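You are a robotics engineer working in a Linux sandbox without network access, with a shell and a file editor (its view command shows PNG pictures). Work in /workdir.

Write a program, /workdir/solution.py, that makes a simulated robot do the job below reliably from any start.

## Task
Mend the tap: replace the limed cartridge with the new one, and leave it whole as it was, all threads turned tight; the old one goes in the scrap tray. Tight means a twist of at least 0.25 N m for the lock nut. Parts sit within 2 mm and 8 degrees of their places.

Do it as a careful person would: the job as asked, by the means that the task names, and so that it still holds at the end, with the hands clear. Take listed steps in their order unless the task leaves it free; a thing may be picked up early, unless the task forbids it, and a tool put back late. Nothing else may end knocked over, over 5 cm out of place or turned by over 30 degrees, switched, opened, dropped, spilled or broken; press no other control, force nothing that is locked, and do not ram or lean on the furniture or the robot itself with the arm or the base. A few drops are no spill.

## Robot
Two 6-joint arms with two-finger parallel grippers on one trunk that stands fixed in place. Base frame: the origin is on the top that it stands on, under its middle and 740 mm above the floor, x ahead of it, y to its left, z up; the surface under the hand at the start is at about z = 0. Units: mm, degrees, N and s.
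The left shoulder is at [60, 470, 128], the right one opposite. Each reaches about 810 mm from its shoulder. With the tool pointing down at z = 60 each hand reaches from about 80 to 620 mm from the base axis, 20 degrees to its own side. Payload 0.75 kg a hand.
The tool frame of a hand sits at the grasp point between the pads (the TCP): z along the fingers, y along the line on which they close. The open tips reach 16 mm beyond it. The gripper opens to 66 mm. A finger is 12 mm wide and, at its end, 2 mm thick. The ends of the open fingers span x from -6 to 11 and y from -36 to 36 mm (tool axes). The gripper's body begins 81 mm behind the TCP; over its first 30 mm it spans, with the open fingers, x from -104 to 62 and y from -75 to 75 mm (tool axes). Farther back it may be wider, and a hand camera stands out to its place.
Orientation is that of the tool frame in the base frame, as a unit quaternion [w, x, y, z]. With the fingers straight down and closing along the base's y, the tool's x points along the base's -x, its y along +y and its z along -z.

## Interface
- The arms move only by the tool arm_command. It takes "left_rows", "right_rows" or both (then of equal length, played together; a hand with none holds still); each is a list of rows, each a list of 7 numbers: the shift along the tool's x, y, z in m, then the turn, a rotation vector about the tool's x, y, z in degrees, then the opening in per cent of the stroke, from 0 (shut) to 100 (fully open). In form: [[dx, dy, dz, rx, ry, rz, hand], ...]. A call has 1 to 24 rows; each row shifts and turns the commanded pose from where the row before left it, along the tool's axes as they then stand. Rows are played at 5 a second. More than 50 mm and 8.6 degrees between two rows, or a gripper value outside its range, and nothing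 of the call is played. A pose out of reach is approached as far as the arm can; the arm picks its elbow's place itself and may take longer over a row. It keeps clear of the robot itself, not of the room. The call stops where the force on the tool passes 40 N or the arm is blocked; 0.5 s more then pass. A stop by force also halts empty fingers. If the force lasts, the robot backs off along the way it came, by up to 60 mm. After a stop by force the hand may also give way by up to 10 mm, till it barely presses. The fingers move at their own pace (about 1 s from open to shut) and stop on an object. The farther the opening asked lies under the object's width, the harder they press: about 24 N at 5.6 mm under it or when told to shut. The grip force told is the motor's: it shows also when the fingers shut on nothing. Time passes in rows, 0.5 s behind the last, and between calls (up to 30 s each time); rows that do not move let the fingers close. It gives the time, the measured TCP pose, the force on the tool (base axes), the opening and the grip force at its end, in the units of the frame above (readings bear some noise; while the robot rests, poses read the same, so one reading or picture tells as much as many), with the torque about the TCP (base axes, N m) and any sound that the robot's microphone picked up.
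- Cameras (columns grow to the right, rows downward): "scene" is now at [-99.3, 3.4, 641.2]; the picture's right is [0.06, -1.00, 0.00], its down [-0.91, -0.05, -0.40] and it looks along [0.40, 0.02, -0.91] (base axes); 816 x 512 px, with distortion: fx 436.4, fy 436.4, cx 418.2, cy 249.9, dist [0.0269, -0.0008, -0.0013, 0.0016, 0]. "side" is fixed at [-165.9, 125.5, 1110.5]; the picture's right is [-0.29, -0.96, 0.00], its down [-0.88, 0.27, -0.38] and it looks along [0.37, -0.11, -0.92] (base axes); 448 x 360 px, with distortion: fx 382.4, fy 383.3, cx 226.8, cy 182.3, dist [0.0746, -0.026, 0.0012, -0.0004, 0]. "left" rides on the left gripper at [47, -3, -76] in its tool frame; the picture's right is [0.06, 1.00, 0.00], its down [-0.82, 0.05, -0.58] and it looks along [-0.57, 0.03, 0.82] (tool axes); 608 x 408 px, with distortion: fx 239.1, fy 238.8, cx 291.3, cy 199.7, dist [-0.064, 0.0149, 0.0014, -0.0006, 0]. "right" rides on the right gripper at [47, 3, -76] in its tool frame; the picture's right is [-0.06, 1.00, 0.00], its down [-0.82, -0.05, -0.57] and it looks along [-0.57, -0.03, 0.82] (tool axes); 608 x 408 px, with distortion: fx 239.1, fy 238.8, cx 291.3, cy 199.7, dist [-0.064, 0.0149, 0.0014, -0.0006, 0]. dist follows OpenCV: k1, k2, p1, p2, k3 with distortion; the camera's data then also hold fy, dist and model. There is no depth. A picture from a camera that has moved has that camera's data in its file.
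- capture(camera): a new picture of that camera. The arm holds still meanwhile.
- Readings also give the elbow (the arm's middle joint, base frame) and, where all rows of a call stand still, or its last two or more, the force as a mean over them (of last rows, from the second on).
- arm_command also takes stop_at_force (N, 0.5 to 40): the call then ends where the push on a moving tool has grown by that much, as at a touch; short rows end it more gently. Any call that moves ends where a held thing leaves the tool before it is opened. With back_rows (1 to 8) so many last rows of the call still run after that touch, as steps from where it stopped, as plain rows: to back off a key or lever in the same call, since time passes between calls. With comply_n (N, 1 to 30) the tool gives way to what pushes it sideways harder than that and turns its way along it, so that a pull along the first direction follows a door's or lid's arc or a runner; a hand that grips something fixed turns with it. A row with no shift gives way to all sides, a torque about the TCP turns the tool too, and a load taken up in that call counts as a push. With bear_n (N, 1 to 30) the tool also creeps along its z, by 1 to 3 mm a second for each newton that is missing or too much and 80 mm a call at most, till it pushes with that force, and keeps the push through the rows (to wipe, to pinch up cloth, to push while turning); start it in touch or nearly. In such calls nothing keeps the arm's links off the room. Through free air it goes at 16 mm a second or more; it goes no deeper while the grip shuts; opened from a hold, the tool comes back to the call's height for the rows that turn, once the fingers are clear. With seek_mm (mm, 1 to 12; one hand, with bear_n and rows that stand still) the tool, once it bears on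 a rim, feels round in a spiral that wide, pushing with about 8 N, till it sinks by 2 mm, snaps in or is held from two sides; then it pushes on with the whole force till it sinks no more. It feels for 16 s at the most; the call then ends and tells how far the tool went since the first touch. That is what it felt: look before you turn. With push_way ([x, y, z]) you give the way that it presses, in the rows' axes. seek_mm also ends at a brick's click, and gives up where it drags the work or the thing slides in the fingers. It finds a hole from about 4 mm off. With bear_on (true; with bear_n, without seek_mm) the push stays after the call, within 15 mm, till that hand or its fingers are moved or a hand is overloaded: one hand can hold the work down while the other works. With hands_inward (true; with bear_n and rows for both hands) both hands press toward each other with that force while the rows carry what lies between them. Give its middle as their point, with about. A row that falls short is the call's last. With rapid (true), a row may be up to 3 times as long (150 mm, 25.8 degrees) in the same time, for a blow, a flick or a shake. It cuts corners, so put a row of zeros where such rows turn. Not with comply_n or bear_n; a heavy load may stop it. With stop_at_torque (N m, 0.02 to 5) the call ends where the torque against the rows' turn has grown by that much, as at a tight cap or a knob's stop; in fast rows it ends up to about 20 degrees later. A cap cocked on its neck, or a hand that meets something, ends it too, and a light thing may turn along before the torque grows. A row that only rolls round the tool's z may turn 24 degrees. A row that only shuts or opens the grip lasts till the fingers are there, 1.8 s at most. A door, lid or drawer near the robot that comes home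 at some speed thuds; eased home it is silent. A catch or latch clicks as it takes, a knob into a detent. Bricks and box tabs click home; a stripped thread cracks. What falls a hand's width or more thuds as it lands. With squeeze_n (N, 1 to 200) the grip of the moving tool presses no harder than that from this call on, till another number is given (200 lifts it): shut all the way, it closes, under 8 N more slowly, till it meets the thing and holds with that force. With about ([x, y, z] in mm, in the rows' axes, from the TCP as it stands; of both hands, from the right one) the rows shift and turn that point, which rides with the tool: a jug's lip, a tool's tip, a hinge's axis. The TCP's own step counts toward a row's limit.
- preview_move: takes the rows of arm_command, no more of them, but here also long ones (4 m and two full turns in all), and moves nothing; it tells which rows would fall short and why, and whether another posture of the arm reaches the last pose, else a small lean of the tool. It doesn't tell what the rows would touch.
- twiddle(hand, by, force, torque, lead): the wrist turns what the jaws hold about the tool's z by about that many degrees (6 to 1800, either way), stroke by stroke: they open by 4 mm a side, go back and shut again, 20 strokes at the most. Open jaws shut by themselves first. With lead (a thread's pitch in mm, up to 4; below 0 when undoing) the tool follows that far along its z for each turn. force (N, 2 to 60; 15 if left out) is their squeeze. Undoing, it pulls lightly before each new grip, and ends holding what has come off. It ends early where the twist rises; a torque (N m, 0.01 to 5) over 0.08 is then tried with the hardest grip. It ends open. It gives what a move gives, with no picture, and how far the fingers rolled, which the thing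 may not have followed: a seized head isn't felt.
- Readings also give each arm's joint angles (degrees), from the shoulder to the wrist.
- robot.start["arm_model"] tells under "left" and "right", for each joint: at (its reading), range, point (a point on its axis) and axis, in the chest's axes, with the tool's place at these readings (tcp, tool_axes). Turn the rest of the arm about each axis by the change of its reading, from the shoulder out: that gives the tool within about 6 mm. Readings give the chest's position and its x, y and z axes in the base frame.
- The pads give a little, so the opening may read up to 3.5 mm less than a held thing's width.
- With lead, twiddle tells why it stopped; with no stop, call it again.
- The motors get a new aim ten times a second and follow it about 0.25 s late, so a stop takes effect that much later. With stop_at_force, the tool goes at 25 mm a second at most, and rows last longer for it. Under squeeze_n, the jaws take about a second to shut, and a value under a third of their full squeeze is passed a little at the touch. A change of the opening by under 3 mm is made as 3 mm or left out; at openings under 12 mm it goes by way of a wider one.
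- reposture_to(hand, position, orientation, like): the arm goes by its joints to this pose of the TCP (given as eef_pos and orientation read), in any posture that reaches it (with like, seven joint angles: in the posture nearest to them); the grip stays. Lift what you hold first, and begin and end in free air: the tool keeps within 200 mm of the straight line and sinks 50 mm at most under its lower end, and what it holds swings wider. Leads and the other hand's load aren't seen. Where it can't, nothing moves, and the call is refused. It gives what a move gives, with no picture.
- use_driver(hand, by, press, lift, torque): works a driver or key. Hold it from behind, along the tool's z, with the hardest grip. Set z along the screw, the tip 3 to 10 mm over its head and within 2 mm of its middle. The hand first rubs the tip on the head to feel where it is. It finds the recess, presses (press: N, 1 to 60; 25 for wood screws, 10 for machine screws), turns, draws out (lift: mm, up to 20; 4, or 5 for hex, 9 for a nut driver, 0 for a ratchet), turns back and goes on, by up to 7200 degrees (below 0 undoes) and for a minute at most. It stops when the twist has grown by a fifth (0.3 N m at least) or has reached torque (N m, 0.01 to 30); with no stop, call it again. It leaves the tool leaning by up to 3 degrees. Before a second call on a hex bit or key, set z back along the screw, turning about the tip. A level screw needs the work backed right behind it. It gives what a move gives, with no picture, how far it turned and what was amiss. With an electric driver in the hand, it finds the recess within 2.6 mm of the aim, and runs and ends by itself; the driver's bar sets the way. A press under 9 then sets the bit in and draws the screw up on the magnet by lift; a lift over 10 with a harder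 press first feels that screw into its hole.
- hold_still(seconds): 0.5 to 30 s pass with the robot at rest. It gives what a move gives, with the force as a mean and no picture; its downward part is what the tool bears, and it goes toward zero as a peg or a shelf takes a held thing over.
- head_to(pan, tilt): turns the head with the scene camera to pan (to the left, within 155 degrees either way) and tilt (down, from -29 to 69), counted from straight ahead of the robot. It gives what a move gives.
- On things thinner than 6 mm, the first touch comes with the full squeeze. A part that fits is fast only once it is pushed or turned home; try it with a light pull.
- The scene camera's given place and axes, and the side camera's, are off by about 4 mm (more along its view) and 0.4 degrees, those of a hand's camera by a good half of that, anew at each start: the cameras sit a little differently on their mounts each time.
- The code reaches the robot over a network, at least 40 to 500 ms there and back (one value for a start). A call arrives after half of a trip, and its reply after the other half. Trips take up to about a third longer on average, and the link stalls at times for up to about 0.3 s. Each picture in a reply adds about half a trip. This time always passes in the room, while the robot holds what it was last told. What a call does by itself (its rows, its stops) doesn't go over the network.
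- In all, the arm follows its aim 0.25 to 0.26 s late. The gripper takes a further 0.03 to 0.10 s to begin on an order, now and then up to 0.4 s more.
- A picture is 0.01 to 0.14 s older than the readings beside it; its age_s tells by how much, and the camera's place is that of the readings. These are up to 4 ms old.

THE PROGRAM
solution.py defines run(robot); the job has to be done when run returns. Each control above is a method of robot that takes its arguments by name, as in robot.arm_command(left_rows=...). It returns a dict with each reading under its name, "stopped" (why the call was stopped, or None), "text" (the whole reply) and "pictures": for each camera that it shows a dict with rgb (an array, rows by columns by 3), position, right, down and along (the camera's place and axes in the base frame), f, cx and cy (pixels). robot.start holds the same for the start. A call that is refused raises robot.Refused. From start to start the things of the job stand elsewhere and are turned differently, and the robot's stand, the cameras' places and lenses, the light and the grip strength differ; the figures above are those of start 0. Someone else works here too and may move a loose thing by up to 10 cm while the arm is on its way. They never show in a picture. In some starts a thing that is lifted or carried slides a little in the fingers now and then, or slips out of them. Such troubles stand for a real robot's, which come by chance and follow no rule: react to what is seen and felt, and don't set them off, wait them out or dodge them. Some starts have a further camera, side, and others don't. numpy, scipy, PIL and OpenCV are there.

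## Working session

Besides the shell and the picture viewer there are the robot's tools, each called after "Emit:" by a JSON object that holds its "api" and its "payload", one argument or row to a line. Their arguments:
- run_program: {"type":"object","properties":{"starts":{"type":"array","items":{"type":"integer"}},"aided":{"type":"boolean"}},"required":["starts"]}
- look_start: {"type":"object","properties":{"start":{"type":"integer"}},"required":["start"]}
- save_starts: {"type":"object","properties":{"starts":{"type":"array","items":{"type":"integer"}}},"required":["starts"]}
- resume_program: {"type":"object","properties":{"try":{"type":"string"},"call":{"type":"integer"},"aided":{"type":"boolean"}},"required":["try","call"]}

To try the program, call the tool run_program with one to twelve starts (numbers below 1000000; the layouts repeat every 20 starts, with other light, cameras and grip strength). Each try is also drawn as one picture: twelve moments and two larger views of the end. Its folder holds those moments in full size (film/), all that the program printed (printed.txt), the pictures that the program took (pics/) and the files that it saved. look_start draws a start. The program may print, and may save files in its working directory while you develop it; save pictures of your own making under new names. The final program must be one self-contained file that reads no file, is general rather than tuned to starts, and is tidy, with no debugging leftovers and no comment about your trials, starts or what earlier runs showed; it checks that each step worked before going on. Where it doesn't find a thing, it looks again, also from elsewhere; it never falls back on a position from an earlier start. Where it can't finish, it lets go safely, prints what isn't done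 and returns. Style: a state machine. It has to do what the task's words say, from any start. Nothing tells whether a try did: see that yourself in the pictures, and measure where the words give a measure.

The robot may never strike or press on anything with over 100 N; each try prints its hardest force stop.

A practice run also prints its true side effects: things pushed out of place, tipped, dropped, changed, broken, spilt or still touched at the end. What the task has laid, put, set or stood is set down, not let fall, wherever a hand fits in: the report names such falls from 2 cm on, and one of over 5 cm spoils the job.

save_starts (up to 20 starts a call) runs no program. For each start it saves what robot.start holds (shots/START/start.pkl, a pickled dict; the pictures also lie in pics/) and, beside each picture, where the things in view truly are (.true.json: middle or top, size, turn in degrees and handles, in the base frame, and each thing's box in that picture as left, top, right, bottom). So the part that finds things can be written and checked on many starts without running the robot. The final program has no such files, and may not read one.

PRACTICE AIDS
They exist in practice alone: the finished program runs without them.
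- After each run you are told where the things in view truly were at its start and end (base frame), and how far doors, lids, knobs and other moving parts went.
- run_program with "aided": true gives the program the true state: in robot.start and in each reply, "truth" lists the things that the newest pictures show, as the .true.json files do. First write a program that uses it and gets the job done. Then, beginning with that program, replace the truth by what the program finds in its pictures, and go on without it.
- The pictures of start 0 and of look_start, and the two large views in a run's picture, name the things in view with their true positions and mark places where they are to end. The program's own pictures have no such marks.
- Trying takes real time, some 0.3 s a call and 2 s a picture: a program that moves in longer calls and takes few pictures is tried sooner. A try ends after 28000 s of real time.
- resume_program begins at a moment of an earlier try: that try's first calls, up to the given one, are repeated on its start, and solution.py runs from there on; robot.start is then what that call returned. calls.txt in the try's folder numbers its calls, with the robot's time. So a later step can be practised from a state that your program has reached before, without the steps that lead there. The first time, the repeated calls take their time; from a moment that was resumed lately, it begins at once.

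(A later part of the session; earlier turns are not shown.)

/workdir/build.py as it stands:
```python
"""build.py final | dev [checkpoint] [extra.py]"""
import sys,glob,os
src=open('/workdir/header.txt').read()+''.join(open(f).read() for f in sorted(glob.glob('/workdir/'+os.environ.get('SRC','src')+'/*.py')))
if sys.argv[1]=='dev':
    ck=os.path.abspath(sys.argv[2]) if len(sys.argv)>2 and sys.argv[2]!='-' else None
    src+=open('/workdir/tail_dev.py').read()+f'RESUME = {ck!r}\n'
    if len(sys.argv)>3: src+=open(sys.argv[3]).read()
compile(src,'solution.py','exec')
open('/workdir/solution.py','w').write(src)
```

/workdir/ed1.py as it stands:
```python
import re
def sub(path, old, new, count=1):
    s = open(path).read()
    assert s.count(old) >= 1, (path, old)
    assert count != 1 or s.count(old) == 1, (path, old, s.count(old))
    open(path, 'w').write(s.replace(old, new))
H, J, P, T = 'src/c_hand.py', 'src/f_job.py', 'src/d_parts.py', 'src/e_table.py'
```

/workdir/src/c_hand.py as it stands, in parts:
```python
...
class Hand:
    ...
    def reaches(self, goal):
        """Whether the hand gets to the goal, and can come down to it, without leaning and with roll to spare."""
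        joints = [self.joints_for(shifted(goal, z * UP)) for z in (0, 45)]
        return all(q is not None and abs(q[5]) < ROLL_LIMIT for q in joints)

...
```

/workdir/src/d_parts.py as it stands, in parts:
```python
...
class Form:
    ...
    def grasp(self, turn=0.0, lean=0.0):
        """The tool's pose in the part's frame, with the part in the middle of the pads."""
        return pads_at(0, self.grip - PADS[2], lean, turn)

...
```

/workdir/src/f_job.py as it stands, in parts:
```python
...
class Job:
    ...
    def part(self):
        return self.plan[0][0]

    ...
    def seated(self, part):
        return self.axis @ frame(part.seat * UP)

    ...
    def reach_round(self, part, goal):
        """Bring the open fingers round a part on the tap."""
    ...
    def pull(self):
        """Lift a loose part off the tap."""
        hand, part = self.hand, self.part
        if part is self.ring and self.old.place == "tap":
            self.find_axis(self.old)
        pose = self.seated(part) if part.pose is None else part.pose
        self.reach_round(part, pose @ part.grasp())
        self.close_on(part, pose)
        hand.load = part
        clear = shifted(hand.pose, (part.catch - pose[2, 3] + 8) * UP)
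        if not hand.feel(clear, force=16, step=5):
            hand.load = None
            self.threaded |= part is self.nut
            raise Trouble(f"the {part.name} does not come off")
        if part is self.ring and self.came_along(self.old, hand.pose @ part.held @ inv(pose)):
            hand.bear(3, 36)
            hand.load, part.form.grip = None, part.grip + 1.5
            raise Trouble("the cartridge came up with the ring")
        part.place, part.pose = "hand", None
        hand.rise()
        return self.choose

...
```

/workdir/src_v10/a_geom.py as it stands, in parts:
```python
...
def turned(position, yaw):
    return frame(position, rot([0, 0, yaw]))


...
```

```bash
cd /workdir && cat src/e_table.py src/b_view.py; cat tail_dev.py x_tap.py lg.sh
```

```text
# ---------------------------------------------------------------- the table

TRAY_HALF = (79.0, 69.0)
TRAY_RIM = 30.0
TRAY_FLOOR = 4.0
LEAFLET_HALF = 210.0


def box_distance(points, half):
    """Distance in plan from a box round the origin; negative inside."""
    excess = np.abs(points[..., :2]) - half
    return norm(np.maximum(excess, 0), axis=-1) + np.minimum(excess.max(-1), 0)


def best_box(evidence, grid, half, weigh, yaws):
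    """The pose of the box whose template fits the evidence best, and its score."""
    pitch = grid[0, 1, 0] - grid[0, 0, 0]
    patch = flat_grid(np.zeros(3), pitch * math.ceil((norm(half) + 20) / pitch), pitch)
    best = -np.inf, None
    for yaw in yaws:
        template = weigh(box_distance(patch @ rot([0, 0, yaw]), half)).astype(np.float32)
        score = cv2.filter2D(evidence.astype(np.float32), -1, template / template[template > 0].sum(),
                             borderType=cv2.BORDER_CONSTANT)
        if score.max() > best[0]:
            best = score.max(), frame(grid.reshape(-1, 3)[score.argmax()] * [1, 1, 0], rot([0, 0, yaw]))
    return best[1], best[0]


def find_tap(view):
    """The tap's pose, from its blue plate; its spout is on the robot's side."""
    grid = flat_grid(np.array([280.0, 0.0, PLATE_TOP]), 450, 3)
    pixels = view.project(grid)
    blue = (sample(view.blueness, pixels) > 0.15) & view.shows(pixels)
    tap, score = best_box(blue, grid, PLATE_HALF, lambda d: (np.abs(d + 9) < 8) - 0.7 * (np.abs(d - 8) < 6),
                          range(-40, 41, 5))
    tracked = track_plate(view, inv(tap) @ view.pose, 2) if score > 0.4 else None
    if tracked is None:
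        return None
    change = least_squares(
        lambda x: edge_errors(view, inv(tap @ nudge([x[0], x[1], 0, 0, 0, x[2]])) @ view.pose, tracked[0]),
        np.zeros(3), loss="soft_l1").x
    return tap @ nudge([change[0], change[1], 0, 0, 0, change[2]])


def find_leaflet(view, tap):
    """The pose of the leaflet's foot, a straight step from table to white paper behind the tap."""
    light = np.log(blurred(view.grey, 0.8) + 10)
    back, along = np.meshgrid(np.arange(50, 330, 2.0), np.arange(-400, 401, 5.0), indexing="ij")
    best = 0.05, None
    for yaw in np.arange(-40, 40.5, 1.0):
        turned = tap @ frame(axes=rot([0, 0, yaw]))
        pixels = view.project(apply(turned, np.stack([back, along, 0 * back], -1)))
        level = sample(light, pixels)
        front = np.maximum(np.roll(level, 4, 0), np.roll(level, 12, 0))
        step = np.clip(np.roll(level, -4, 0) - front, -0.1, 0.15) * view.shows(pixels)
        step = np.minimum(step, np.clip(np.roll(level, -3, 0) - np.roll(level, 1, 0), -0.1, 0.15))
        score = cv2.blur(step, (int(2 * LEAFLET_HALF / 5), 3), borderType=cv2.BORDER_CONSTANT)[12:-4]
        if score.max() > best[0]:
            k = score.argmax()
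            best = score.max(), turned @ frame([back[12:-4].flat[k], along[12:-4].flat[k], 0])
    return best[1]


def find_tray(view, centre, reach):
    """The red tray's pose, from as much of it as the picture shows."""
    grid = flat_grid(np.array([*centre[:2], TRAY_RIM - 4]), reach + 110, 3)
    pixels = view.project(grid)
    red = np.where(sample(view.redness, pixels) > 0.15, 1.0, -1.0) * view.shows(pixels)
    tray, score = best_box(red, grid, TRAY_HALF, lambda d: np.clip(-d / 3, -1, 1) * (d < 18), range(-90, 90, 6))
    return tray if score > 0.15 else None


def something_in(view, tray):
    """Whether a thing of a cartridge's size hides the red of the tray's floor."""
    grid = flat_grid(15 * UP, max(TRAY_HALF), 2)
    pixels = view.project(apply(tray, grid))
    pale = (sample(view.redness, pixels) < 0.22) & view.shows(pixels) & (box_distance(grid, TRAY_HALF) < -16)
    return cv2.morphologyEx(pale.astype(np.uint8), cv2.MORPH_OPEN, np.ones((7, 7))).sum() > 150


def find_blue_cartridge(view, table):
    """The place of the new cartridge, by its vivid blue."""
    grid = flat_grid(table.tap[:3, 3] + 10 * UP, 380, 2)
    pixels = view.project(grid)
    vivid = np.clip(sample(view.vividness, pixels) - 0.1, 0, 0.25) * sample(view.blue, pixels)
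    score = blurred(vivid * view.shows(pixels), 5) * (table.gap(grid - 2 * UP) > 3)
    if score.max() < 0.04 * np.median(view.grey):
        return None
    return grid.reshape(-1, 3)[score.argmax()] * [1, 1, 0]


class Table:
    """What stands on the table, and where there is room."""

    def __init__(self, tap, leaflet, tray, parts, shoulders):
        self.tap, self.leaflet, self.tray, self.parts = tap, leaflet, tray, parts
        self.shoulders = shoulders
        self.litter = []

    def blocks(self, without):
        """The things as boxes: pose, half sides, rounding, height, and how far they lean back for each mm of it."""
        top = max([91.0] + [part.seat + part.height for part in self.parts if part.place == "tap"])
        yield self.tap, PLATE_HALF, 0, 11, 0
        yield self.tap, (0, 0), 28, top, 0
        yield self.tap @ frame([-57, 0, 0]), (52, 0), 11, 72, 0
        yield self.leaflet @ frame([100, 0, 0]), (100, LEAFLET_HALF + 8), 0, 270, 0.5
        yield frame(), (0, 0), 52, 75, 0
        yield frame(), (0, 0), 34, 700, 0
        for shoulder in self.shoulders:
            yield frame(shoulder * [1, 1, 0]), (0, 0), 100, 130, 0
        for place in self.litter:
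            yield frame(place), (0, 0), 25, 40, 0
        if without != "tray":
            yield self.tray, np.subtract(TRAY_HALF, 10), 10, TRAY_RIM, 0
        for part in self.parts:
            if part is not without and part.place == "table":
                yield levelled(part.pose), (0, 0), part.radius + 18 * bool(part.cap), part.height, 0
                if part.handle:
                    yield part.pose @ frame([part.handle / 2, 0, 0]), (abs(part.handle) / 2, 9), 0, part.height, 0

    def gap(self, points, without=None):
        """How far each point is from the nearest thing."""
        gaps = []
        for pose, half, rounding, height, lean in self.blocks(without):
            local = apply(inv(at_height(pose, 0)), points)
            local[..., 0] -= lean * local[..., 2]
            gaps.append(np.maximum(box_distance(local, half) - rounding, local[..., 2] - height))
        return np.min(gaps, axis=0)

    def is_near(self, places):
        """Which places are on the part of the table that the work is done on; what stands beyond it is not known."""
        local = apply(inv(self.tap), places)
        return (norm(local[..., :2], axis=-1) < 400) & (local[..., 0] < 230)

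    def is_free_for(self, part, form, pose):
        """Whether a part in that form could be there, and is not another thing mistaken for it."""
        spine = apply(at_height(pose, 15), np.linspace([0, 0, 0], [form.handle, 0, 0], 4))
        return self.is_near(spine[0]) and self.gap(spine, part).min() > -8

    def hide_known(self, view, without):
        """Mark in a picture what shows the things that are known."""
        pixels = np.stack(np.meshgrid(np.arange(0, view.width, 2), np.arange(0, view.height, 2)), -1)
        foot, eye = view.on_level(pixels, 0.0, view.pose), view.pose[:3, 3]
        gap = np.min([self.gap(foot + (eye - foot) * z / eye[2], without) for z in (3, 16, 30, 50, 70, 90, 115)], 0)
        view.free &= cv2.resize((gap > 3).reshape(pixels.shape[:2]).astype(np.uint8), view.free.shape[::-1])

    def new_things(self, before, view, without):
        """Places where a picture shows an unknown thing that the one before did not; the clearest first."""
        self.hide_known(view, without)
        old, new = (norm(np.dstack(each.slopes(0.8)), axis=2) for each in (before, view))
        fresh = np.clip(new - cv2.dilate(old, np.ones((3, 3))) - 0.15, 0, 0.5) * cv2.erode(view.free, np.ones((5, 5)))
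        grid = flat_grid(self.tap[:3, 3] + 15 * UP, 400, 2)
        score = blurred(sample(fresh, view.project(grid)) * view.shows(view.project(grid)), 6) * self.is_near(grid)
        peaks = (score == cv2.dilate(score, np.ones((35, 35)))) & (score > 0.015)
        return grid[peaks][np.argsort(-score[peaks])[:6]]

    def room_round(self, part, level, shift=0):
        """How far a part, or the part shifted, is from its nearest neighbour at that level."""
        return self.gap(apply(part.pose, circle(part.radius, level, 24)) + shift, part).min()

    def way_out(self, part, level):
        return max(map(unit, range(0, 360, 15)), key=lambda way: self.room_round(part, level, 12 * way))

    def room_for_hand(self, pose, opening, without=None):
        return self.gap(apply(pose, hand_points(opening)), without).min()

    def free_spot(self, part, grips, turns=(0,)):
        """Where to stand a part so that each (hand, tool pose on the part) gets at it; turns are from the tap's."""
        spots = flat_grid(self.tap[:3, 3] * [0.5, 1, 0] + [120, 0, 0], 360, 12).reshape(-1, 3)
        cost = norm(spots - self.tap[:3, 3], axis=1)
        for hand in (grips[0][0], grips[-1][0]):
            reach = norm((spots - hand.arm.shoulder)[:, :2], axis=1)
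            cost += 1.5 * np.maximum(0, reach - 430) + 3 * np.maximum(0, 270 - reach) + 1e4 * (reach > 590)
        before_leaflet = -apply(inv(self.leaflet), spots)[:, 0]
        cost += 2 * np.maximum(0, 220 - norm(spots, axis=1)) + np.maximum(0, 110 - before_leaflet)
        cost += np.maximum(0, 150 - spots[:, 0])
        keep = (cost < 1e4) & (spots[:, 0] > 60) & self.is_near(spots) & (self.gap(spots, part) > part.radius)
        spots, cost = spots[keep], cost[keep]
        ways = [turned((0, 0, 0), yaw_of(self.tap) + turn) for turn in turns]
        hands = np.vstack([apply(grip, hand_points(part.width + 18)) for _, grip in grips])
        around, room = (np.array([self.gap(apply(way, points) + spots[:, None], part).min(1) for way in ways])
                        for points in (part.footprint(), hands))
        room = np.minimum(around - 6, room)
        cost = cost + 5 * np.maximum(0, 32 - room) + 3 * np.maximum(0, 55 - around) + 0.1 * np.abs(turns)[:, None]
        for way, k in np.argwhere(room > 8)[np.argsort(cost[room > 8])]:
            pose = shifted(ways[way], spots[k])
            if all(hand.reaches(pose @ grip) for hand, grip in grips):
                return pose
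        raise Trouble(f"there is no room for the {part.name}")


# ---------------------------------------------------------------- pictures


class View:
    """A picture with its lens and the camera's pose."""

    def __init__(self, picture, pose=None):
        self.lens = np.array([[picture["f"], 0, picture["cx"]],
                              [0, picture.get("fy", picture["f"]), picture["cy"]], [0, 0, 1.0]])
        self.dist = np.asarray(picture.get("dist", np.zeros(5)), float)
        told = squared_up(np.c_[picture["right"], picture["down"], picture["along"]])
        self.pose = frame(picture["position"], told) if pose is None else pose
        rgb = np.asarray(picture["rgb"], np.float32)
        self.height, self.width = rgb.shape[:2]
        self.rgb = rgb / self._cast(rgb)
        self.red, self.green, self.blue = (np.ascontiguousarray(self.rgb[..., i]) for i in range(3))
        self.grey = self.rgb.mean(2)
        self.blueness = (self.blue - self.red) / (self.blue + self.red + 20)
        self.vividness = (self.blue - self.green) / (self.blue + self.green + 20) * (self.blueness > 0.25)
        self.redness = (self.red - np.maximum(self.green, self.blue)) / (self.red + self.green + 20)
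        self.free = np.ones(self.grey.shape, np.uint8)
        self._slopes = {}

    @staticmethod
    def _cast(rgb):
        """The colour of the grey table, scaled to a mean of one."""
        pixels = rgb[::4, ::4].reshape(-1, 3)
        level = pixels.mean(1, keepdims=True)
        tints = (pixels / (level + 1))[(level[:, 0] > 45) & (level[:, 0] < 235)]
        cast = np.ones(3, np.float32)
        for width in (0.3, 0.15, 0.08):
            near = tints[np.abs(tints - cast).max(1) < width]
            if len(near) > 200:
                cast = np.median(near, 0)
        return cast / cast.mean()

    def slopes(self, sigma):
        """The colours' gradients along columns and rows, on a scale where shadows weigh like light."""
        if sigma not in self._slopes:
            soft = blurred(np.sqrt(self.rgb + 4), sigma)
            self._slopes[sigma] = cv2.Sobel(soft, -1, 1, 0, scale=1 / 8), cv2.Sobel(soft, -1, 0, 1, scale=1 / 8)
        return self._slopes[sigma]

    def project(self, points, pose=None):
        pose = self.pose if pose is None else pose
        local = (np.asarray(points, float) - pose[:3, 3]) @ pose[:3, :3]
        depth = np.maximum(local[..., 2], 1.0)
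        x, y = np.clip(local[..., 0] / depth, -3, 3), np.clip(local[..., 1] / depth, -3, 3)
        k1, k2, p1, p2, k3 = self.dist
        r = x * x + y * y
        scale = 1 + r * (k1 + r * (k2 + r * k3))
        u = x * scale + 2 * p1 * x * y + p2 * (r + 2 * x * x)
        v = y * scale + p1 * (r + 2 * y * y) + 2 * p2 * x * y
        return np.stack([self.lens[0, 0] * u + self.lens[0, 2], self.lens[1, 1] * v + self.lens[1, 2]], -1)

    def on_level(self, pixels, z, pose):
        """Where the pixels' rays meet the level z."""
        flat = cv2.undistortPointsIter(np.asarray(pixels, float).reshape(-1, 1, 2), self.lens, self.dist,
                                       None, None, (3, 30, 1e-8))[:, 0]
        rays, eye = np.c_[flat, np.ones(len(flat))] @ pose[:3, :3].T, pose[:3, 3]
        return eye + rays * ((z - eye[2]) / np.minimum(rays[:, 2], -1e-3))[:, None]

    def inside(self, pixels, margin=4):
        u, v = pixels[..., 0], pixels[..., 1]
        return (u > margin) & (v > margin) & (u < self.width - 1 - margin) & (v < self.height - 1 - margin)

    def hide_fingers(self, mount, opening):
        for side in (-1, 1):
            points = [tip + way * up for tip, way in finger_lines(side, opening) for up in range(-1, 80, 10)]
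            cv2.fillConvexPoly(self.free, cv2.convexHull(self.project(points, mount).astype(np.int32)), 0)
        self.free = cv2.erode(self.free, np.ones((7, 7)))

    def shows(self, pixels):
        """Which pixels are in the picture and not behind a finger."""
        return self.inside(pixels, 1) & (sample(self.free, pixels) > 0)


def sample(image, pixels):
    return map_coordinates(image, [pixels[..., 1], pixels[..., 0]], order=1, mode="nearest")


def blurred(image, sigma):
    return cv2.GaussianBlur(np.asarray(image, np.float32), (0, 0), sigma)


def across_outline(view, camera, points, tangents):
    """The pixels of outline points and the directions across the outline."""
    pixels = view.project(points, camera)
    along = view.project(points + tangents, camera) - pixels
    return pixels, np.stack([along[..., 1], -along[..., 0]], -1) / (norm(along, axis=-1)[..., None] + 1e-9)


def edge_errors(view, camera, edges):
    points, pixels, across = edges
    return ((view.project(points, camera) - pixels) * across).sum(1)


def tempered(errors, scale):
    """Errors whose squares grow ever more slowly beyond the scale, so that stray edges count for little."""
    return np.sign(errors) * scale * np.sqrt(np.log1p((errors / scale) ** 2))


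def finger_lines(side, opening):
    """The far and the near edge of a finger as its hand's camera sees it: each one's tip and way (tool frame)."""
    return (np.array([[-1.65, side * opening / 2, 16], [-0.167, 0, -1]]),
            np.array([[8.69, side * (opening / 2 + 0.78), 16], [0.254, 0.241 * side, -1]]))


def finger_edges(view, mount, opening, reach):
    """Look across the fingers' expected outline for the step from black: (points, pixels, normals)."""
    points, tangents = [], []
    for side in (-1, 1):
        far, near = finger_lines(side, opening)
        end = np.array([[0, side * opening / 2, 16.36], [1, 0, 0]])
        for (tip, way), steps, sense in ((far, range(3, 58, 3), -side), (near, range(3, 36, 2), side),
                                         (end, range(6), side)):
            points += [tip + way * step for step in steps]
            tangents += [way * sense] * len(steps)
    points = np.array(points)
    start, across = across_outline(view, mount, points, np.array(tangents))
    steps = np.arange(-reach - 3, reach + 1.01, 0.25)
    grey = sample(view.grey, start[:, None] + steps[None, :, None] * across[:, None])
    rise = gaussian_filter1d(grey, 3, axis=1, order=1)[:, 8:]
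    peaks = (rise[:, 1:-1] > rise[:, :-2]) & (rise[:, 1:-1] >= rise[:, 2:]) & (rise[:, 1:-1] > 1)
    k = (peaks * rise[:, 1:-1] / (np.maximum.accumulate(grey, 1)[:, 1:-9] + 10)).argmax(1)
    good = peaks.any(1)
    return points[good], (start + steps[k + 9, None] * across)[good], across[good]


PLATE_HALF = (50.0, 65.0)
PLATE_TOP = 5.0


def plate_outline(eye, count=30):
    """Points on the plate's outline as seen from the eye, with outward normals (tap's frame)."""
    points, normals = [], []
    for axis, side in ((0, 1), (0, -1), (1, 1), (1, -1)):
        edge, normal = np.zeros((count, 3)), np.zeros((count, 3))
        edge[:, axis] = side * PLATE_HALF[axis]
        edge[:, 1 - axis] = np.linspace(-1, 1, count) * (PLATE_HALF[1 - axis] - 4)
        edge[:, 2] = 0.0 if side * eye[axis] > PLATE_HALF[axis] else PLATE_TOP
        normal[:, axis] = side
        points.append(edge)
        normals.append(normal)
    return np.vstack(points), np.vstack(normals)


def plate_edges(view, camera, reach):
    """Look across the expected outline for the step from blue to table: (points, pixels, normals)."""
    points, normals = plate_outline(camera[:3, 3])
    start = view.project(points, camera)
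    along = view.project(points + np.cross(normals, UP), camera) - start
    across = np.c_[along[:, 1], -along[:, 0]] / (norm(along, axis=1)[:, None] + 1e-9)
    across *= np.sign(((view.project(points + normals, camera) - start) * across).sum(1))[:, None]
    steps = np.arange(-reach - 4, reach + 4.01, 0.25)
    line = start[:, None] + steps[None, :, None] * across[:, None]
    rise = gaussian_filter1d(np.sqrt(sample(view.red, line) + 10), 3, axis=1, order=1)
    blue = gaussian_filter1d(sample(view.blueness, line), 2, axis=1)
    score = rise * (np.roll(blue, 10, 1) > 0.15) * (np.roll(blue, -10, 1) < 0.1)
    score[:, :16] = score[:, -16:] = 0
    row, k = np.arange(len(start)), score.argmax(1).clip(16, len(steps) - 17)
    before, peak, after = rise[row, k - 1], rise[row, k], rise[row, k + 1]
    offset = steps[k] + 0.25 * (before - after) / (2 * (before - 2 * peak + after) - 1e-9)
    pixels = start + offset[:, None] * across
    good = (score[row, k] > 0.04) & (peak >= before) & (peak >= after) & view.inside(pixels)
    return points[good], pixels[good], across[good]


def track_plate(view, camera, search):
    """The plate's edges, found within `search` pixels of where the camera (tap's frame) expects them."""
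    points, normals = plate_outline(camera[:3, 3])
    blue = blurred(view.blueness > 0.15, 1.5)
    span = np.arange(-search, search + 1, 2.0)
    shifts = np.stack(np.meshgrid(span, span), -1).reshape(-1, 1, 2)
    best = -np.inf, camera
    for yaw in (-6, -3, 0, 3, 6):
        trial = turned((0, 0, 0), yaw) @ camera
        scores = sum(weight * sample(blue, view.project(points + out * normals, trial) + shifts).sum(1)
                     for out, weight in ((-3, 1.0), (3, -1.0), (12, -0.5)))
        if scores.max() > best[0]:
            centre = view.project([0.0, 0.0, 0.0], trial) + shifts[scores.argmax(), 0]
            best = scores.max(), shifted(trial, -view.on_level(centre, 0.0, trial)[0])
    camera = best[1]
    change = np.zeros(6)
    for reach in (8, 4, 2):
        edges = plate_edges(view, nudge(change) @ camera, reach)
        if len(edges[0]) < 15:
            return None
        change = least_squares(lambda x: np.r_[tempered(edge_errors(view, nudge(x) @ camera, edges), 0.5),
                                               x[:3] / 20, x[3:] / 6], change).x
    camera = nudge(change) @ camera
    good = np.abs(edge_errors(view, camera, edges)) < 0.8
    return (tuple(part[good] for part in edges), camera) if good.sum() >= 25 else None



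# ================================================================ development harness
import pickle, time, traceback, os
np.set_printoptions(suppress=True, linewidth=220, precision=2)
_out = None
def log(*a):
    global _out
    if _out is None: _out = open('out.txt', 'w')
    print(*a, file=_out, flush=True)
USUAL = ('stopped','text','time','truth','pictures','chest position','chest axes','head pan, tilt','arm_model')
class Spy:
    def __init__(s, r, n=0): s.r = r; s.n = n; s.start = r.start; s.Refused = r.Refused; s.truth = {}; s.last = r.start
    def __getattr__(s, k):
        f = getattr(s.r, k)
        def g(**a):
            s.n += 1; r = f(**a); s.last = r
            for t in r.get('truth') or []: s.truth[t['name']] = t
            return r
        return g
JOB = None
Part.__setstate__ = lambda s, d: s.__dict__.update(d)
def rel(p):
    return p if JOB is None or JOB.axis is None else p - JOB.axis[:3, 3]
def pp(T, absolute=False):
    if T is None: return None
    return f"{(T[:3,3] if absolute else rel(T[:3,3])).round(1)}{np.degrees(T[:2,2]).round(1)} y{yaw_of(T):.1f}".replace('  ',' ').replace('  ',' ').replace('[ ','[').replace(' ]',']')
_send = Hand.send
def send(h, rows, **o):
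    try:
        return _send(h, rows, **o)
    finally:
        ex = {k: v for k, v in h.reply.items() if k not in USUAL and not k.startswith(('left_', 'right_')) and 'joints allow' not in k}
        oo = ' '.join(f"{k.replace('stop_at_','s')}={v:g}" for k, v in o.items() if np.isscalar(v))
        log(f" [{h.robot.n}] {h.side[0]}{len(rows)} {oo} {pp(h.pose)} F={h.force.round(0).astype(int)} Mz={h.moment[2]} w={h.width}", (h.reply['stopped'] or '').replace('stopped in ','STOP ')[:60], str(ex or '')[:200])
Hand.send = send
_look = Hand.look
def look(h):
    v = _look(h); r = h.robot.last; pic = r['pictures'][h.side]; n = h.robot.n
    pickle.dump(dict(pic=pic, pose=v.pose, tool=h.pose, mount=h.mount, q=h.q, width=h.width, truth=r.get('truth'), axis=JOB.axis, side=h.side), open(f'snap_{n:03d}.pkl', 'wb'))
    cv2.imwrite(f'snap_{n:03d}.png', pic['rgb'][:, :, ::-1]); v.n = n
    log(f"  [{n}] LOOK", *[f"{t['name']}={rel(np.array(t.get('centre', t.get('top')))).round(1)}/{t.get('yaw')}/t{t.get('tilt')}" for t in r.get('truth') or [] if JOB.plan and t['name'].replace('tap ', '') == JOB.part.name.replace('new ', '')])
    return v
Hand.look = look
def spy_on(name, tell):
    f = globals()[name]
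    def g(*a, **k):
        r = f(*a, **k); log('     ', name, tell(f, a, k, r))
        if name.startswith('sight_') and hasattr(a[0], 'n'):
            with open('sights.pkl', 'ab') as o: pickle.dump((name, a[0].n, a[1], (a[2].name, a[2].tipped), a[3:], k, r), o)
        return r
    globals()[name] = g
spy_on('sight_dots', lambda f, a, k, r: f"{a[2].name}: {pp(r, a[1] is not a[0].pose)}")
spy_on('sight_round', lambda f, a, k, r: f"{a[2].name}: {pp(r, a[1] is not a[0].pose)} {getattr(sight_round, 'info', '')}")
spy_on('sight_cartridge', lambda f, a, k, r: f"{a[2].name}: {pp(r, a[1] is not a[0].pose)} {getattr(sight_cartridge, 'info', '')}")
spy_on('sight_fallen', lambda f, a, k, r: f"{a[2].name}: {pp(r, a[1] is not a[0].pose)} {getattr(sight_fallen, 'info', '')}")
spy_on('identify', lambda f, a, k, r: r[0] and f"tipped {r[0].tipped}/{r[0].edge} {pp(r[1])}")
_new_things = Table.new_things
def new_things(t, before, view, part):
    r = _new_things(t, before, view, part); log('      new_things', rel(r)[:, :2].round().astype(int).tolist())
    pickle.dump((before.pic, view.pic, [(p.place, p.pose, p.forms.index(p.form)) for p in JOB.parts], t.tap, t.leaflet, t.tray, JOB.parts.index(part), JOB.robot.last.get('truth')), open(f'scene_{JOB.robot.n}.pkl', 'wb'))
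    return r
Table.new_things = new_things
_view = View.__init__
def view_init(v, picture, pose=None):
    _view(v, picture, pose)
    if pose is None: v.pic = picture
View.__init__ = view_init
spy_on('something_in', lambda f, a, k, r: f"{r} {getattr(something_in, 'area', '')}")
spy_on('find_tray', lambda f, a, k, r: pp(r))
spy_on('find_blue_cartridge', lambda f, a, k, r: f"{None if r is None else rel(r)} {getattr(find_blue_cartridge, 'score', '')}")
spy_on("calibrate", lambda f, a, k, r: f"{len(a[1])} {r[0]:.2f} {pp(r[3], True)} off={r[1]}")
def checkpoint(job):
    spy = job.robot
    job.robot = None; job.__dict__.pop('look_round', None)
    for h in job.hands: h.robot = None
    scene, job.scene = job.scene, job.scene.pic
    pickle.dump((spy.n, job), open(f'ck_{spy.n:03d}.pkl', 'wb'))
    job.robot, job.scene = spy, scene
    for h in job.hands: h.robot = spy
def traced(name):
    f = getattr(Job, name)
    def g(job, *a):
        log(f"== {name} {job.part.name if job.plan else ''} (call {job.robot.n}, t={job.hand.reply['time']:.0f})")
        if name in CHECKPOINTS and job.plan: job.resume_at = name; checkpoint(job)
        try:
            return f(job, *a)
        except Exception as e:
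            log('!! TROUBLE', type(e).__name__, e)
            if not isinstance(e, Trouble): log(traceback.format_exc())
            raise
    setattr(Job, name, g)
CHECKPOINTS = ('recover', 'pull', 'unscrew', 'fetch', 'scrap', 'fit', 'tighten', 'turn_over', 'search_table')
for name in CHECKPOINTS + ('park', 'push_over', 'after_slip', 'search_tap', 'check_tray', 'inspect', 'look_round', 'survey', 'finish', 'give_up'):
    if hasattr(Job, name): traced(name)
Job.g = lambda s: None
class Loader(pickle.Unpickler):
    def find_class(s, m, n):
        return globals()[n] if n in ('Job', 'Hand', 'Part', 'Form', 'Table', 'Kinematics', 'View') else super().find_class(m, n)
def run(robot):
    global JOB
    import sys, types
    if __name__ not in sys.modules or not hasattr(sys.modules[__name__], 'Job'):
        m = types.ModuleType(__name__); m.__dict__.update(globals()); sys.modules[__name__] = m
    if RESUME:
        n, JOB = Loader(open(RESUME, 'rb')).load(); JOB.robot = Spy(robot, n); JOB.scene = View(JOB.scene)
        for h in JOB.hands: h.robot = JOB.robot
        for a, b in zip(JOB.parts, tap_parts()):
            a.form, a.forms, a.seat, a.catch, a.slack = b.forms[a.forms.index(a.form)], b.forms, b.seat, b.catch, b.slack
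        JOB.look_round = getattr(JOB, JOB.resume_at)
        EXTRA(JOB)
    else:
        JOB = Job(Spy(robot))
    JOB.run()
def EXTRA(job): pass
# practice only: drop experiment over the tap; records what each drop leaves, and recovers as the program would
import random
TAP = dict(rng=None, done=set())
_travel = Hand.travel
def travel(h, goal):
    if TAP['rng'] is None and JOB.axis is not None: TAP['rng'] = random.Random(int(JOB.axis[0, 3] * 1000))
    key = JOB.plan and h.load is not None and (h.load.name, JOB.plan[0][1])
    if key and key not in TAP['done'] and h is JOB.worker and not h.load.tipped and (ONLY is None or h.load.name in ONLY):
        TAP['done'].add(key); rng = TAP['rng']
        off = rng.uniform(*RANGE) * unit(rng.uniform(0, 360))
        _travel(h, shifted(JOB.seated(h.load) @ h.load.grasp(), off))
        w = 100 * min(66, h.width + 5) / 66
        h.read(h.robot.arm_command(**{f'{h.side}_rows': [[0] * 6 + [w]] * 4}))
        h.lead = h.felt_lead(); log('!! DROP', h.load.name, pp(h.pose))
        raise Slip(f'dropped {key} at {rel(h.position).round()}')
    return _travel(h, goal)
Hand.travel = travel
_search_tap = Job.search_tap
def search_tap(job):
    h = job.hand; h.grip(STROKE)
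    for yaw, back in ((180, 0), (180, 40), (90, 40), (-90, 40)):
        h.travel(job.table.tap @ pointing_down(197 * UP, yaw) @ frame([back, 0, 0])); h.look()
    return _search_tap(job)
Job.search_tap = search_tap
ONLY, RANGE = {'dome cover', 'lock nut', 'pressure ring'}, (6, 22)
RETRIES = 4
#!/bin/bash
# lg.sh run start [pattern-from] [lines]: brief log
if [ -z "$2" ]; then for f in /workdir/runs/$1_*/out.txt; do echo "## $f"; grep -a '^==\|^!!' $f | sed 's/== //g;s/(call //g;s/, t=.*//;s/pressure //;s/ cover//;s/lock //;s/ cartridge//;s/TROUBLE Trouble//' | cut -c1-90 | tr '\n' ';' ; echo; done
else awk -v p="$3" '$0 ~ p {f=1} f' /workdir/runs/$1_start$2/out.txt | head -${4:-60} | cut -c1-${5:-175}; fi
```

```bash
cd /workdir && cp -r src src_v11 && python3 - <<'E'
from ed1 import *
sub(J, '''        """Lift a loose part off the tap."""
''', '''        """Lift a loose part off the tap. A round one that may hang askew is tried from another side each time."""
''')
sub(J, '''        pose = self.seated(part) if part.pose is None else part.pose
        self.reach_round(part, pose @ part.grasp())
''', '''        pose = self.seated(part) if part.pose is None else part.pose
        if part.place == "loose on the tap" and not part.dots:
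            poses = [pose @ turned((0, 0, 0), turn) for turn in (45, -45, 0, 90, -90)]
            poses = [each for each in poses if hand.reaches(each @ part.grasp())] or [pose]
            pose = poses[self.failures % len(poses)]
        self.reach_round(part, pose @ part.grasp())
''')
E
sed -i '/^RETRIES = 4/d' x_tap.py; python3 build.py dev runs/061_start408/ck_064.pkl; ./lg.sh 064
```

```text
## /workdir/runs/064_start408/out.txt
search_table dome 64;!!  the dome is not to be found;recover dome 139;search_tap dome 140;pull dome 140;!!  the fingers ran into the dome;recover dome 146;search_table dome 148;!!  the dome is not to be found;recover dome 238;search_tap dome 239;pull dome 239;!!  the fingers ran into the dome;recover dome 245;pull dome 247;!!  the fingers ran into the dome;recover dome 252;search_table dome 254;!!  the dome is not to be found;recover dome 329;search_tap dome 330;pull dome 330;!!  the fingers ran into the dome;recover dome 337;pull dome 339;!!  the fingers ran into the dome;recover dome 344;search_table dome 346;!!  the dome is not to be found;recover dome 437;search_tap dome 438;pull dome 438;!!  the fingers ran into the dome;recover dome 444;pull dome 446;!!  the fingers ran into the dome;give_up dome 452;
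```

Emit:
{"api": "resume_program", "payload": {
  "try": "061_start408",
  "call": 64,
  "aided": true
}}

```text
start 408: the program ran to its end; ended at 1274 s after 644 calls; force stops 0; side effects: none; picture: runs/065_start408/film.png
truly, at the start (base frame, mm): cartridge middle [293.0, 163.0, 40.0], turned 29.0 degrees; dome cover middle [188.0, 70.0, 95.0], turned -90.0 degrees; tap lever middle [154.0, 70.0, 132.0], turned -90.0 degrees; scrap tray top [21.0, -180.0, 4.0], turned -129.0 degrees; leaflet middle [443.0, 102.0, 133.0], turned -90.0 degrees; airer arm middle [448.0, -270.0, 6.0], turned 6.0 degrees; scrap tray middle [21.0, -180.0, 15.0], turned -129.0 degrees
truly, at the end (base frame, mm): dome cover middle [188.0, 70.0, 95.0], turned -47.0 degrees; tap lever middle [154.0, 70.0, 132.0], turned -91.0 degrees; lock nut middle [188.0, 70.0, 93.0], turned -39.0 degrees; limed cartridge middle [13.0, -167.0, 44.0], turned -83.0 degrees; scrap tray top [21.0, -180.0, 4.0], turned -129.0 degrees; toilet roll middle [368.0, -550.0, 49.0], turned -11.0 degrees; airer arm middle [448.0, -270.0, 6.0], turned 6.0 degrees; leaflet middle [443.0, 102.0, 133.0], turned -90.0 degrees
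Setback: the dome cover is not to be found.
Setback: the fingers ran into the dome cover.
Setback: the dome cover is not to be found.
Setback: the fingers ran into the dome cover.
The dome cover is on the table.
The lock nut is on the table.
The pressure ring is on the table.
The limed cartridge is in the tray.
The new cartridge is on the tap.
The pressure ring is on the tap.
The lock nut is on the tap.
Setback: the dome cover is no longer where it was.
The dome cover is on the tap.
Setback: the lever has to be taken anew.
The lever is on the tap.
The tap is mended.
```

```bash
cd /workdir && ./lg.sh 065; ./lg.sh 065 408 '== search_tap' 200 150 | grep -av 'sight_\|identify\|LOOK' | sed 's/  */ /g;s/{.*//' | awk '/== pull/{f=1} f' | head -12;  ./lg.sh 065 408 'call 2[34][0-9]' 40 150 | sed 's/  */ /g;s/{.*//'
```

```text
## /workdir/runs/065_start408/out.txt
search_table dome 64;!!  the dome is not to be found;recover dome 131;search_tap dome 132;pull dome 132;!!  the fingers ran into the dome;recover dome 138;search_table dome 140;!!  the dome is not to be found;recover dome 224;search_tap dome 225;pull dome 225;!!  the fingers ran into the dome;recover dome 231;pull dome 233;park dome 242;unscrew nut 261;pull nut 298;park nut 306;pull ring 317;park ring 331;pull limed 342;scrap limed 351;fetch limed 364;scrap limed 384;check_tray limed 403;fetch new 408;fit new 427;inspect new 445;fetch ring 449;fit ring 470;inspect ring 485;fetch nut 485;fit nut 505;tighten nut 519;fetch dome 565;!!  the dome is no longer where it was;recover dome 575;search_table dome 577;fetch dome 585;fit dome 603;inspect dome 618;fetch lever 618;fit lever 638;park lever 641;!!  the lever has to be taken anew;recover lever 655;search_table lever 656;fetch lever 665;fit lever 685;inspect lever 701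;finish  705;
== pull dome cover (call 132, t=236)
 [133] l1 opening=71 [38.7 -37.9 179.1][0. 0.4] y-110.2 F=[ 2 -4 0] Mz=-0.06 w=66.0 
 [134] l13 [-2.8 -0.1 183.4][0.1 -0.1] y-179.7 F=[ 3 -7 0] Mz=0.06 w=66.0 
 [135] l3 [-1. 0.4 153.2][0.1 -0.3] y-179.9 F=[ 0 -1 2] Mz=0.04 w=66.0 
 [136] l5 sforce=12 [-0.8 1.3 147.3][0.2 -0.5] y-179.7 F=[-2 3 -1] Mz=0.01 w=66.0 STOP row 3 (left hand): the force on the tool changed by as 
 [137] l5 sforce=15 [-0.7 3. 146.8][0.5 -0.9] y-179.7 F=[-2 4 -2] Mz=0.0 w=66.0 STOP row 3 (left hand): the force on the tool changed by as 
 [138] l5 sforce=19 [-0. 2.9 145.5][0.7 -1.] y-179.8 F=[0 1 2] Mz=0.02 w=66.0 STOP row 3 (left hand): the force on the tool changed by as 
!! TROUBLE Trouble the fingers ran into the dome cover
== recover dome cover (call 138, t=247)
 [139] l1 opening=80 [-0. 3. 145.6][0.7 -1.] y-179.8 F=[0 2 2] Mz=-0.01 w=66.0 
 [140] l5 [0.4 1.5 184.1][0.7 -1.5] y-179.7 F=[ 0 -1 -3] Mz=0.02 w=66.0 
== search_table dome cover (call 140, t=249)
== recover dome cover (call 231, t=442)
 [232] l1 opening=80 [-5.3 0.5 148.1][-0.1 -1.8] y-134.9 F=[-1 3 -1] Mz=0.0 w=66.0 
 [233] l4 [-5. -0.1 182.3][-0.1 -2.] y-134.9 F=[ 0 1 -3] Mz=0.01 w=66.0 
== pull dome cover (call 233, t=444)
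 [234] l1 opening=71 [-5.1 -0.1 182.7][-0.1 -2.] y-134.9 F=[ 0 0 -2] Mz=0.02 w=66.0 
 [235] l16 [0.6 1.2 151.2][0.1 -0.3] y135.3 F=[-1 0 1] Mz=0.04 w=66.0 
 [236] l5 sforce=12 [0.9 1.7 115.][0.4 -0.2] y135.2 F=[1 0 3] Mz=-0.09 w=66.0 
 [237] l2 [-0.4 2. 111.4][-0. 0.2] y135.5 F=[1 2 3] Mz=-0.07 w=66.0 
 [238] l2 [-0.5 2.1 109.3][-0. 0.1] y135.5 F=[1 0 2] Mz=-0.03 w=66.0 
 [239] l2 [-0.8 2.1 107.2][-0.1 0.1] y135.5 F=[2 0 2] Mz=-0.03 w=66.0 
 [240] l1 opening=0 [-1.3 3. 107.2][-0.2 0.3] y135.6 F=[1 2 0] Mz=-0.02 w=50.2 
 [241] l8 sforce=16 [-1.8 2.3 143.8][-0.5 0.7] y135.6 F=[ 0 -1 -2] Mz=0.02 w=50.2 
 [242] l5 [-1.6 2. 180.8][-0.6 0.7] y135.6 F=[ 0 0 -3] Mz=0.01 w=50.2 
== park dome cover (call 242, t=460)
 [244] LOOK dome cover=[ -8.6 9.1 196. ]/-89.0/t30
 sight_round dome cover: None 
 [245] l9 [-37.2 144. 185.1][-0. -0.6] y-179.7 F=[ 1 -4 1] Mz=-0.03 w=50.2 
 [246] l13 sforce=12 [-35.9 144.8 41.3][-0.4 -0.1] y-179.1 F=[ 0 -1 2] Mz=0.03 w=50.2 
 [247] l2 [-35.9 143.5 38.7][-0.5 -0.1] y-179.1 F=[ 0 -1 2] Mz=0.03 w=50.2 
 [248] l2 [-36.2 144.2 36.4][-0.5 -0.2] y-179.2 F=[-1 -1 2] Mz=0.03 w=50.2 
 [249] l2 [-36. 144. 33.3][-0.5 -0.1] y-179.2 F=[0 0 2] Mz=0.02 w=50.2 
 [250] l2 [-35.9 143.9 31.1][-0.5 -0.1] y-179.2 F=[0 0 3] Mz=0.06 w=50.2 
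 [251] l2 [-35.8 143.4 28.9][-0.5 -0.1] y-179.2 F=[ 0 -1 2] Mz=0.01 w=50.2 
 [252] l2 [-36.2 144.7 26.1][-0.5 -0.1] y-179.3 F=[-1 -1 1] Mz=0.04 w=50.2 
 [253] l2 [-36.1 144.3 23.3][-0.6 0.] y-179.2 F=[-1 0 2] Mz=0.04 w=50.2 
 [254] l2 [-35.8 144. 21.1][-0.5 -0.2] y-179.2 F=[0 0 2] Mz=0.01 w=50.2 
 [255] l2 [-36. 143.8 18.8][-0.5 -0.1] y-179.2 F=[ 0 -1 1] Mz=0.0 w=50.2 
 [256] l2 [-36.2 144.3 16.1][-0.5 -0.1] y-179.2 F=[0 0 5] Mz=0.01 w=50.2 
 [257] l2 [-36.2 144.2 16.1][-0.5 -0.1] y-179.2 F=[-3 4 10] Mz=-0.02 w=50.2 
 [258] l2 [-36.2 144.3 16.1][-0.5 -0.2] y-179.2 F=[-2 3 14] Mz=0.0 w=50.2 
 [259] l2 [-36.2 144.3 16.1][-0.5 -0.2] y-179.2 F=[-1 2 16] Mz=0.01 w=50.2 
 [260] l1 opening=71 [-35.9 144.7 16.3][-0.5 -0.1] y-179.2 F=[0 1 0] Mz=-0.04 w=66.0 
 [261] l17 [-36.3 145.1 180.7][-0.5 -0.6] y-179.1 F=[ 0 -1 -2] Mz=-0.06 w=66.0 
== unscrew lock nut (call 261, t=490)
 [262] l12 [-1.4 -0.5 157.3][-0.1 0.7] y-179.7 F=[-1 6 -2] Mz=-0.04 w=66.0 
 [264] LOOK lock nut=[ 1.4 -0.9 93. ]/-90.0/t0
 sight_dots limed cartridge: [0.5 0.7 53.8][0. 0.] y-0.1
 [265] l1 opening=65 [-1.8 -1.7 157.9][-0. 0.6] y-179.8 F=[-1 5 -1] Mz=0.01 w=66.0 
 [266] l8 [1.5 -0.7 149.5][-0.2 0.1] y137.6 F=[ 1 -6 1] Mz=0.05 w=66.0 
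 [267] l6 sforce=12 [-0.7 0. 108.7][0.1 -0.2] y137.9 F=[ 2 -1 2] Mz=0.0 w=66.0 
```

```bash
cd /workdir && python3 - <<'E'
from ed1 import *
sub(J, "for turn in (45, -45, 0, 90, -90)]", "for turn in (0, 45, -45, 90, -90)]")
sub(J, "pose = poses[self.failures % len(poses)]", "pose = poses[(self.failures - 1) % len(poses)]")
E
python3 build.py final; awk 'length>120' solution.py | head; wc solution.py; python3 -m pyflakes solution.py 2>&1 | head
```

```text
 2006 12547 99135 solution.py
python3.13: No module named pyflakes
```

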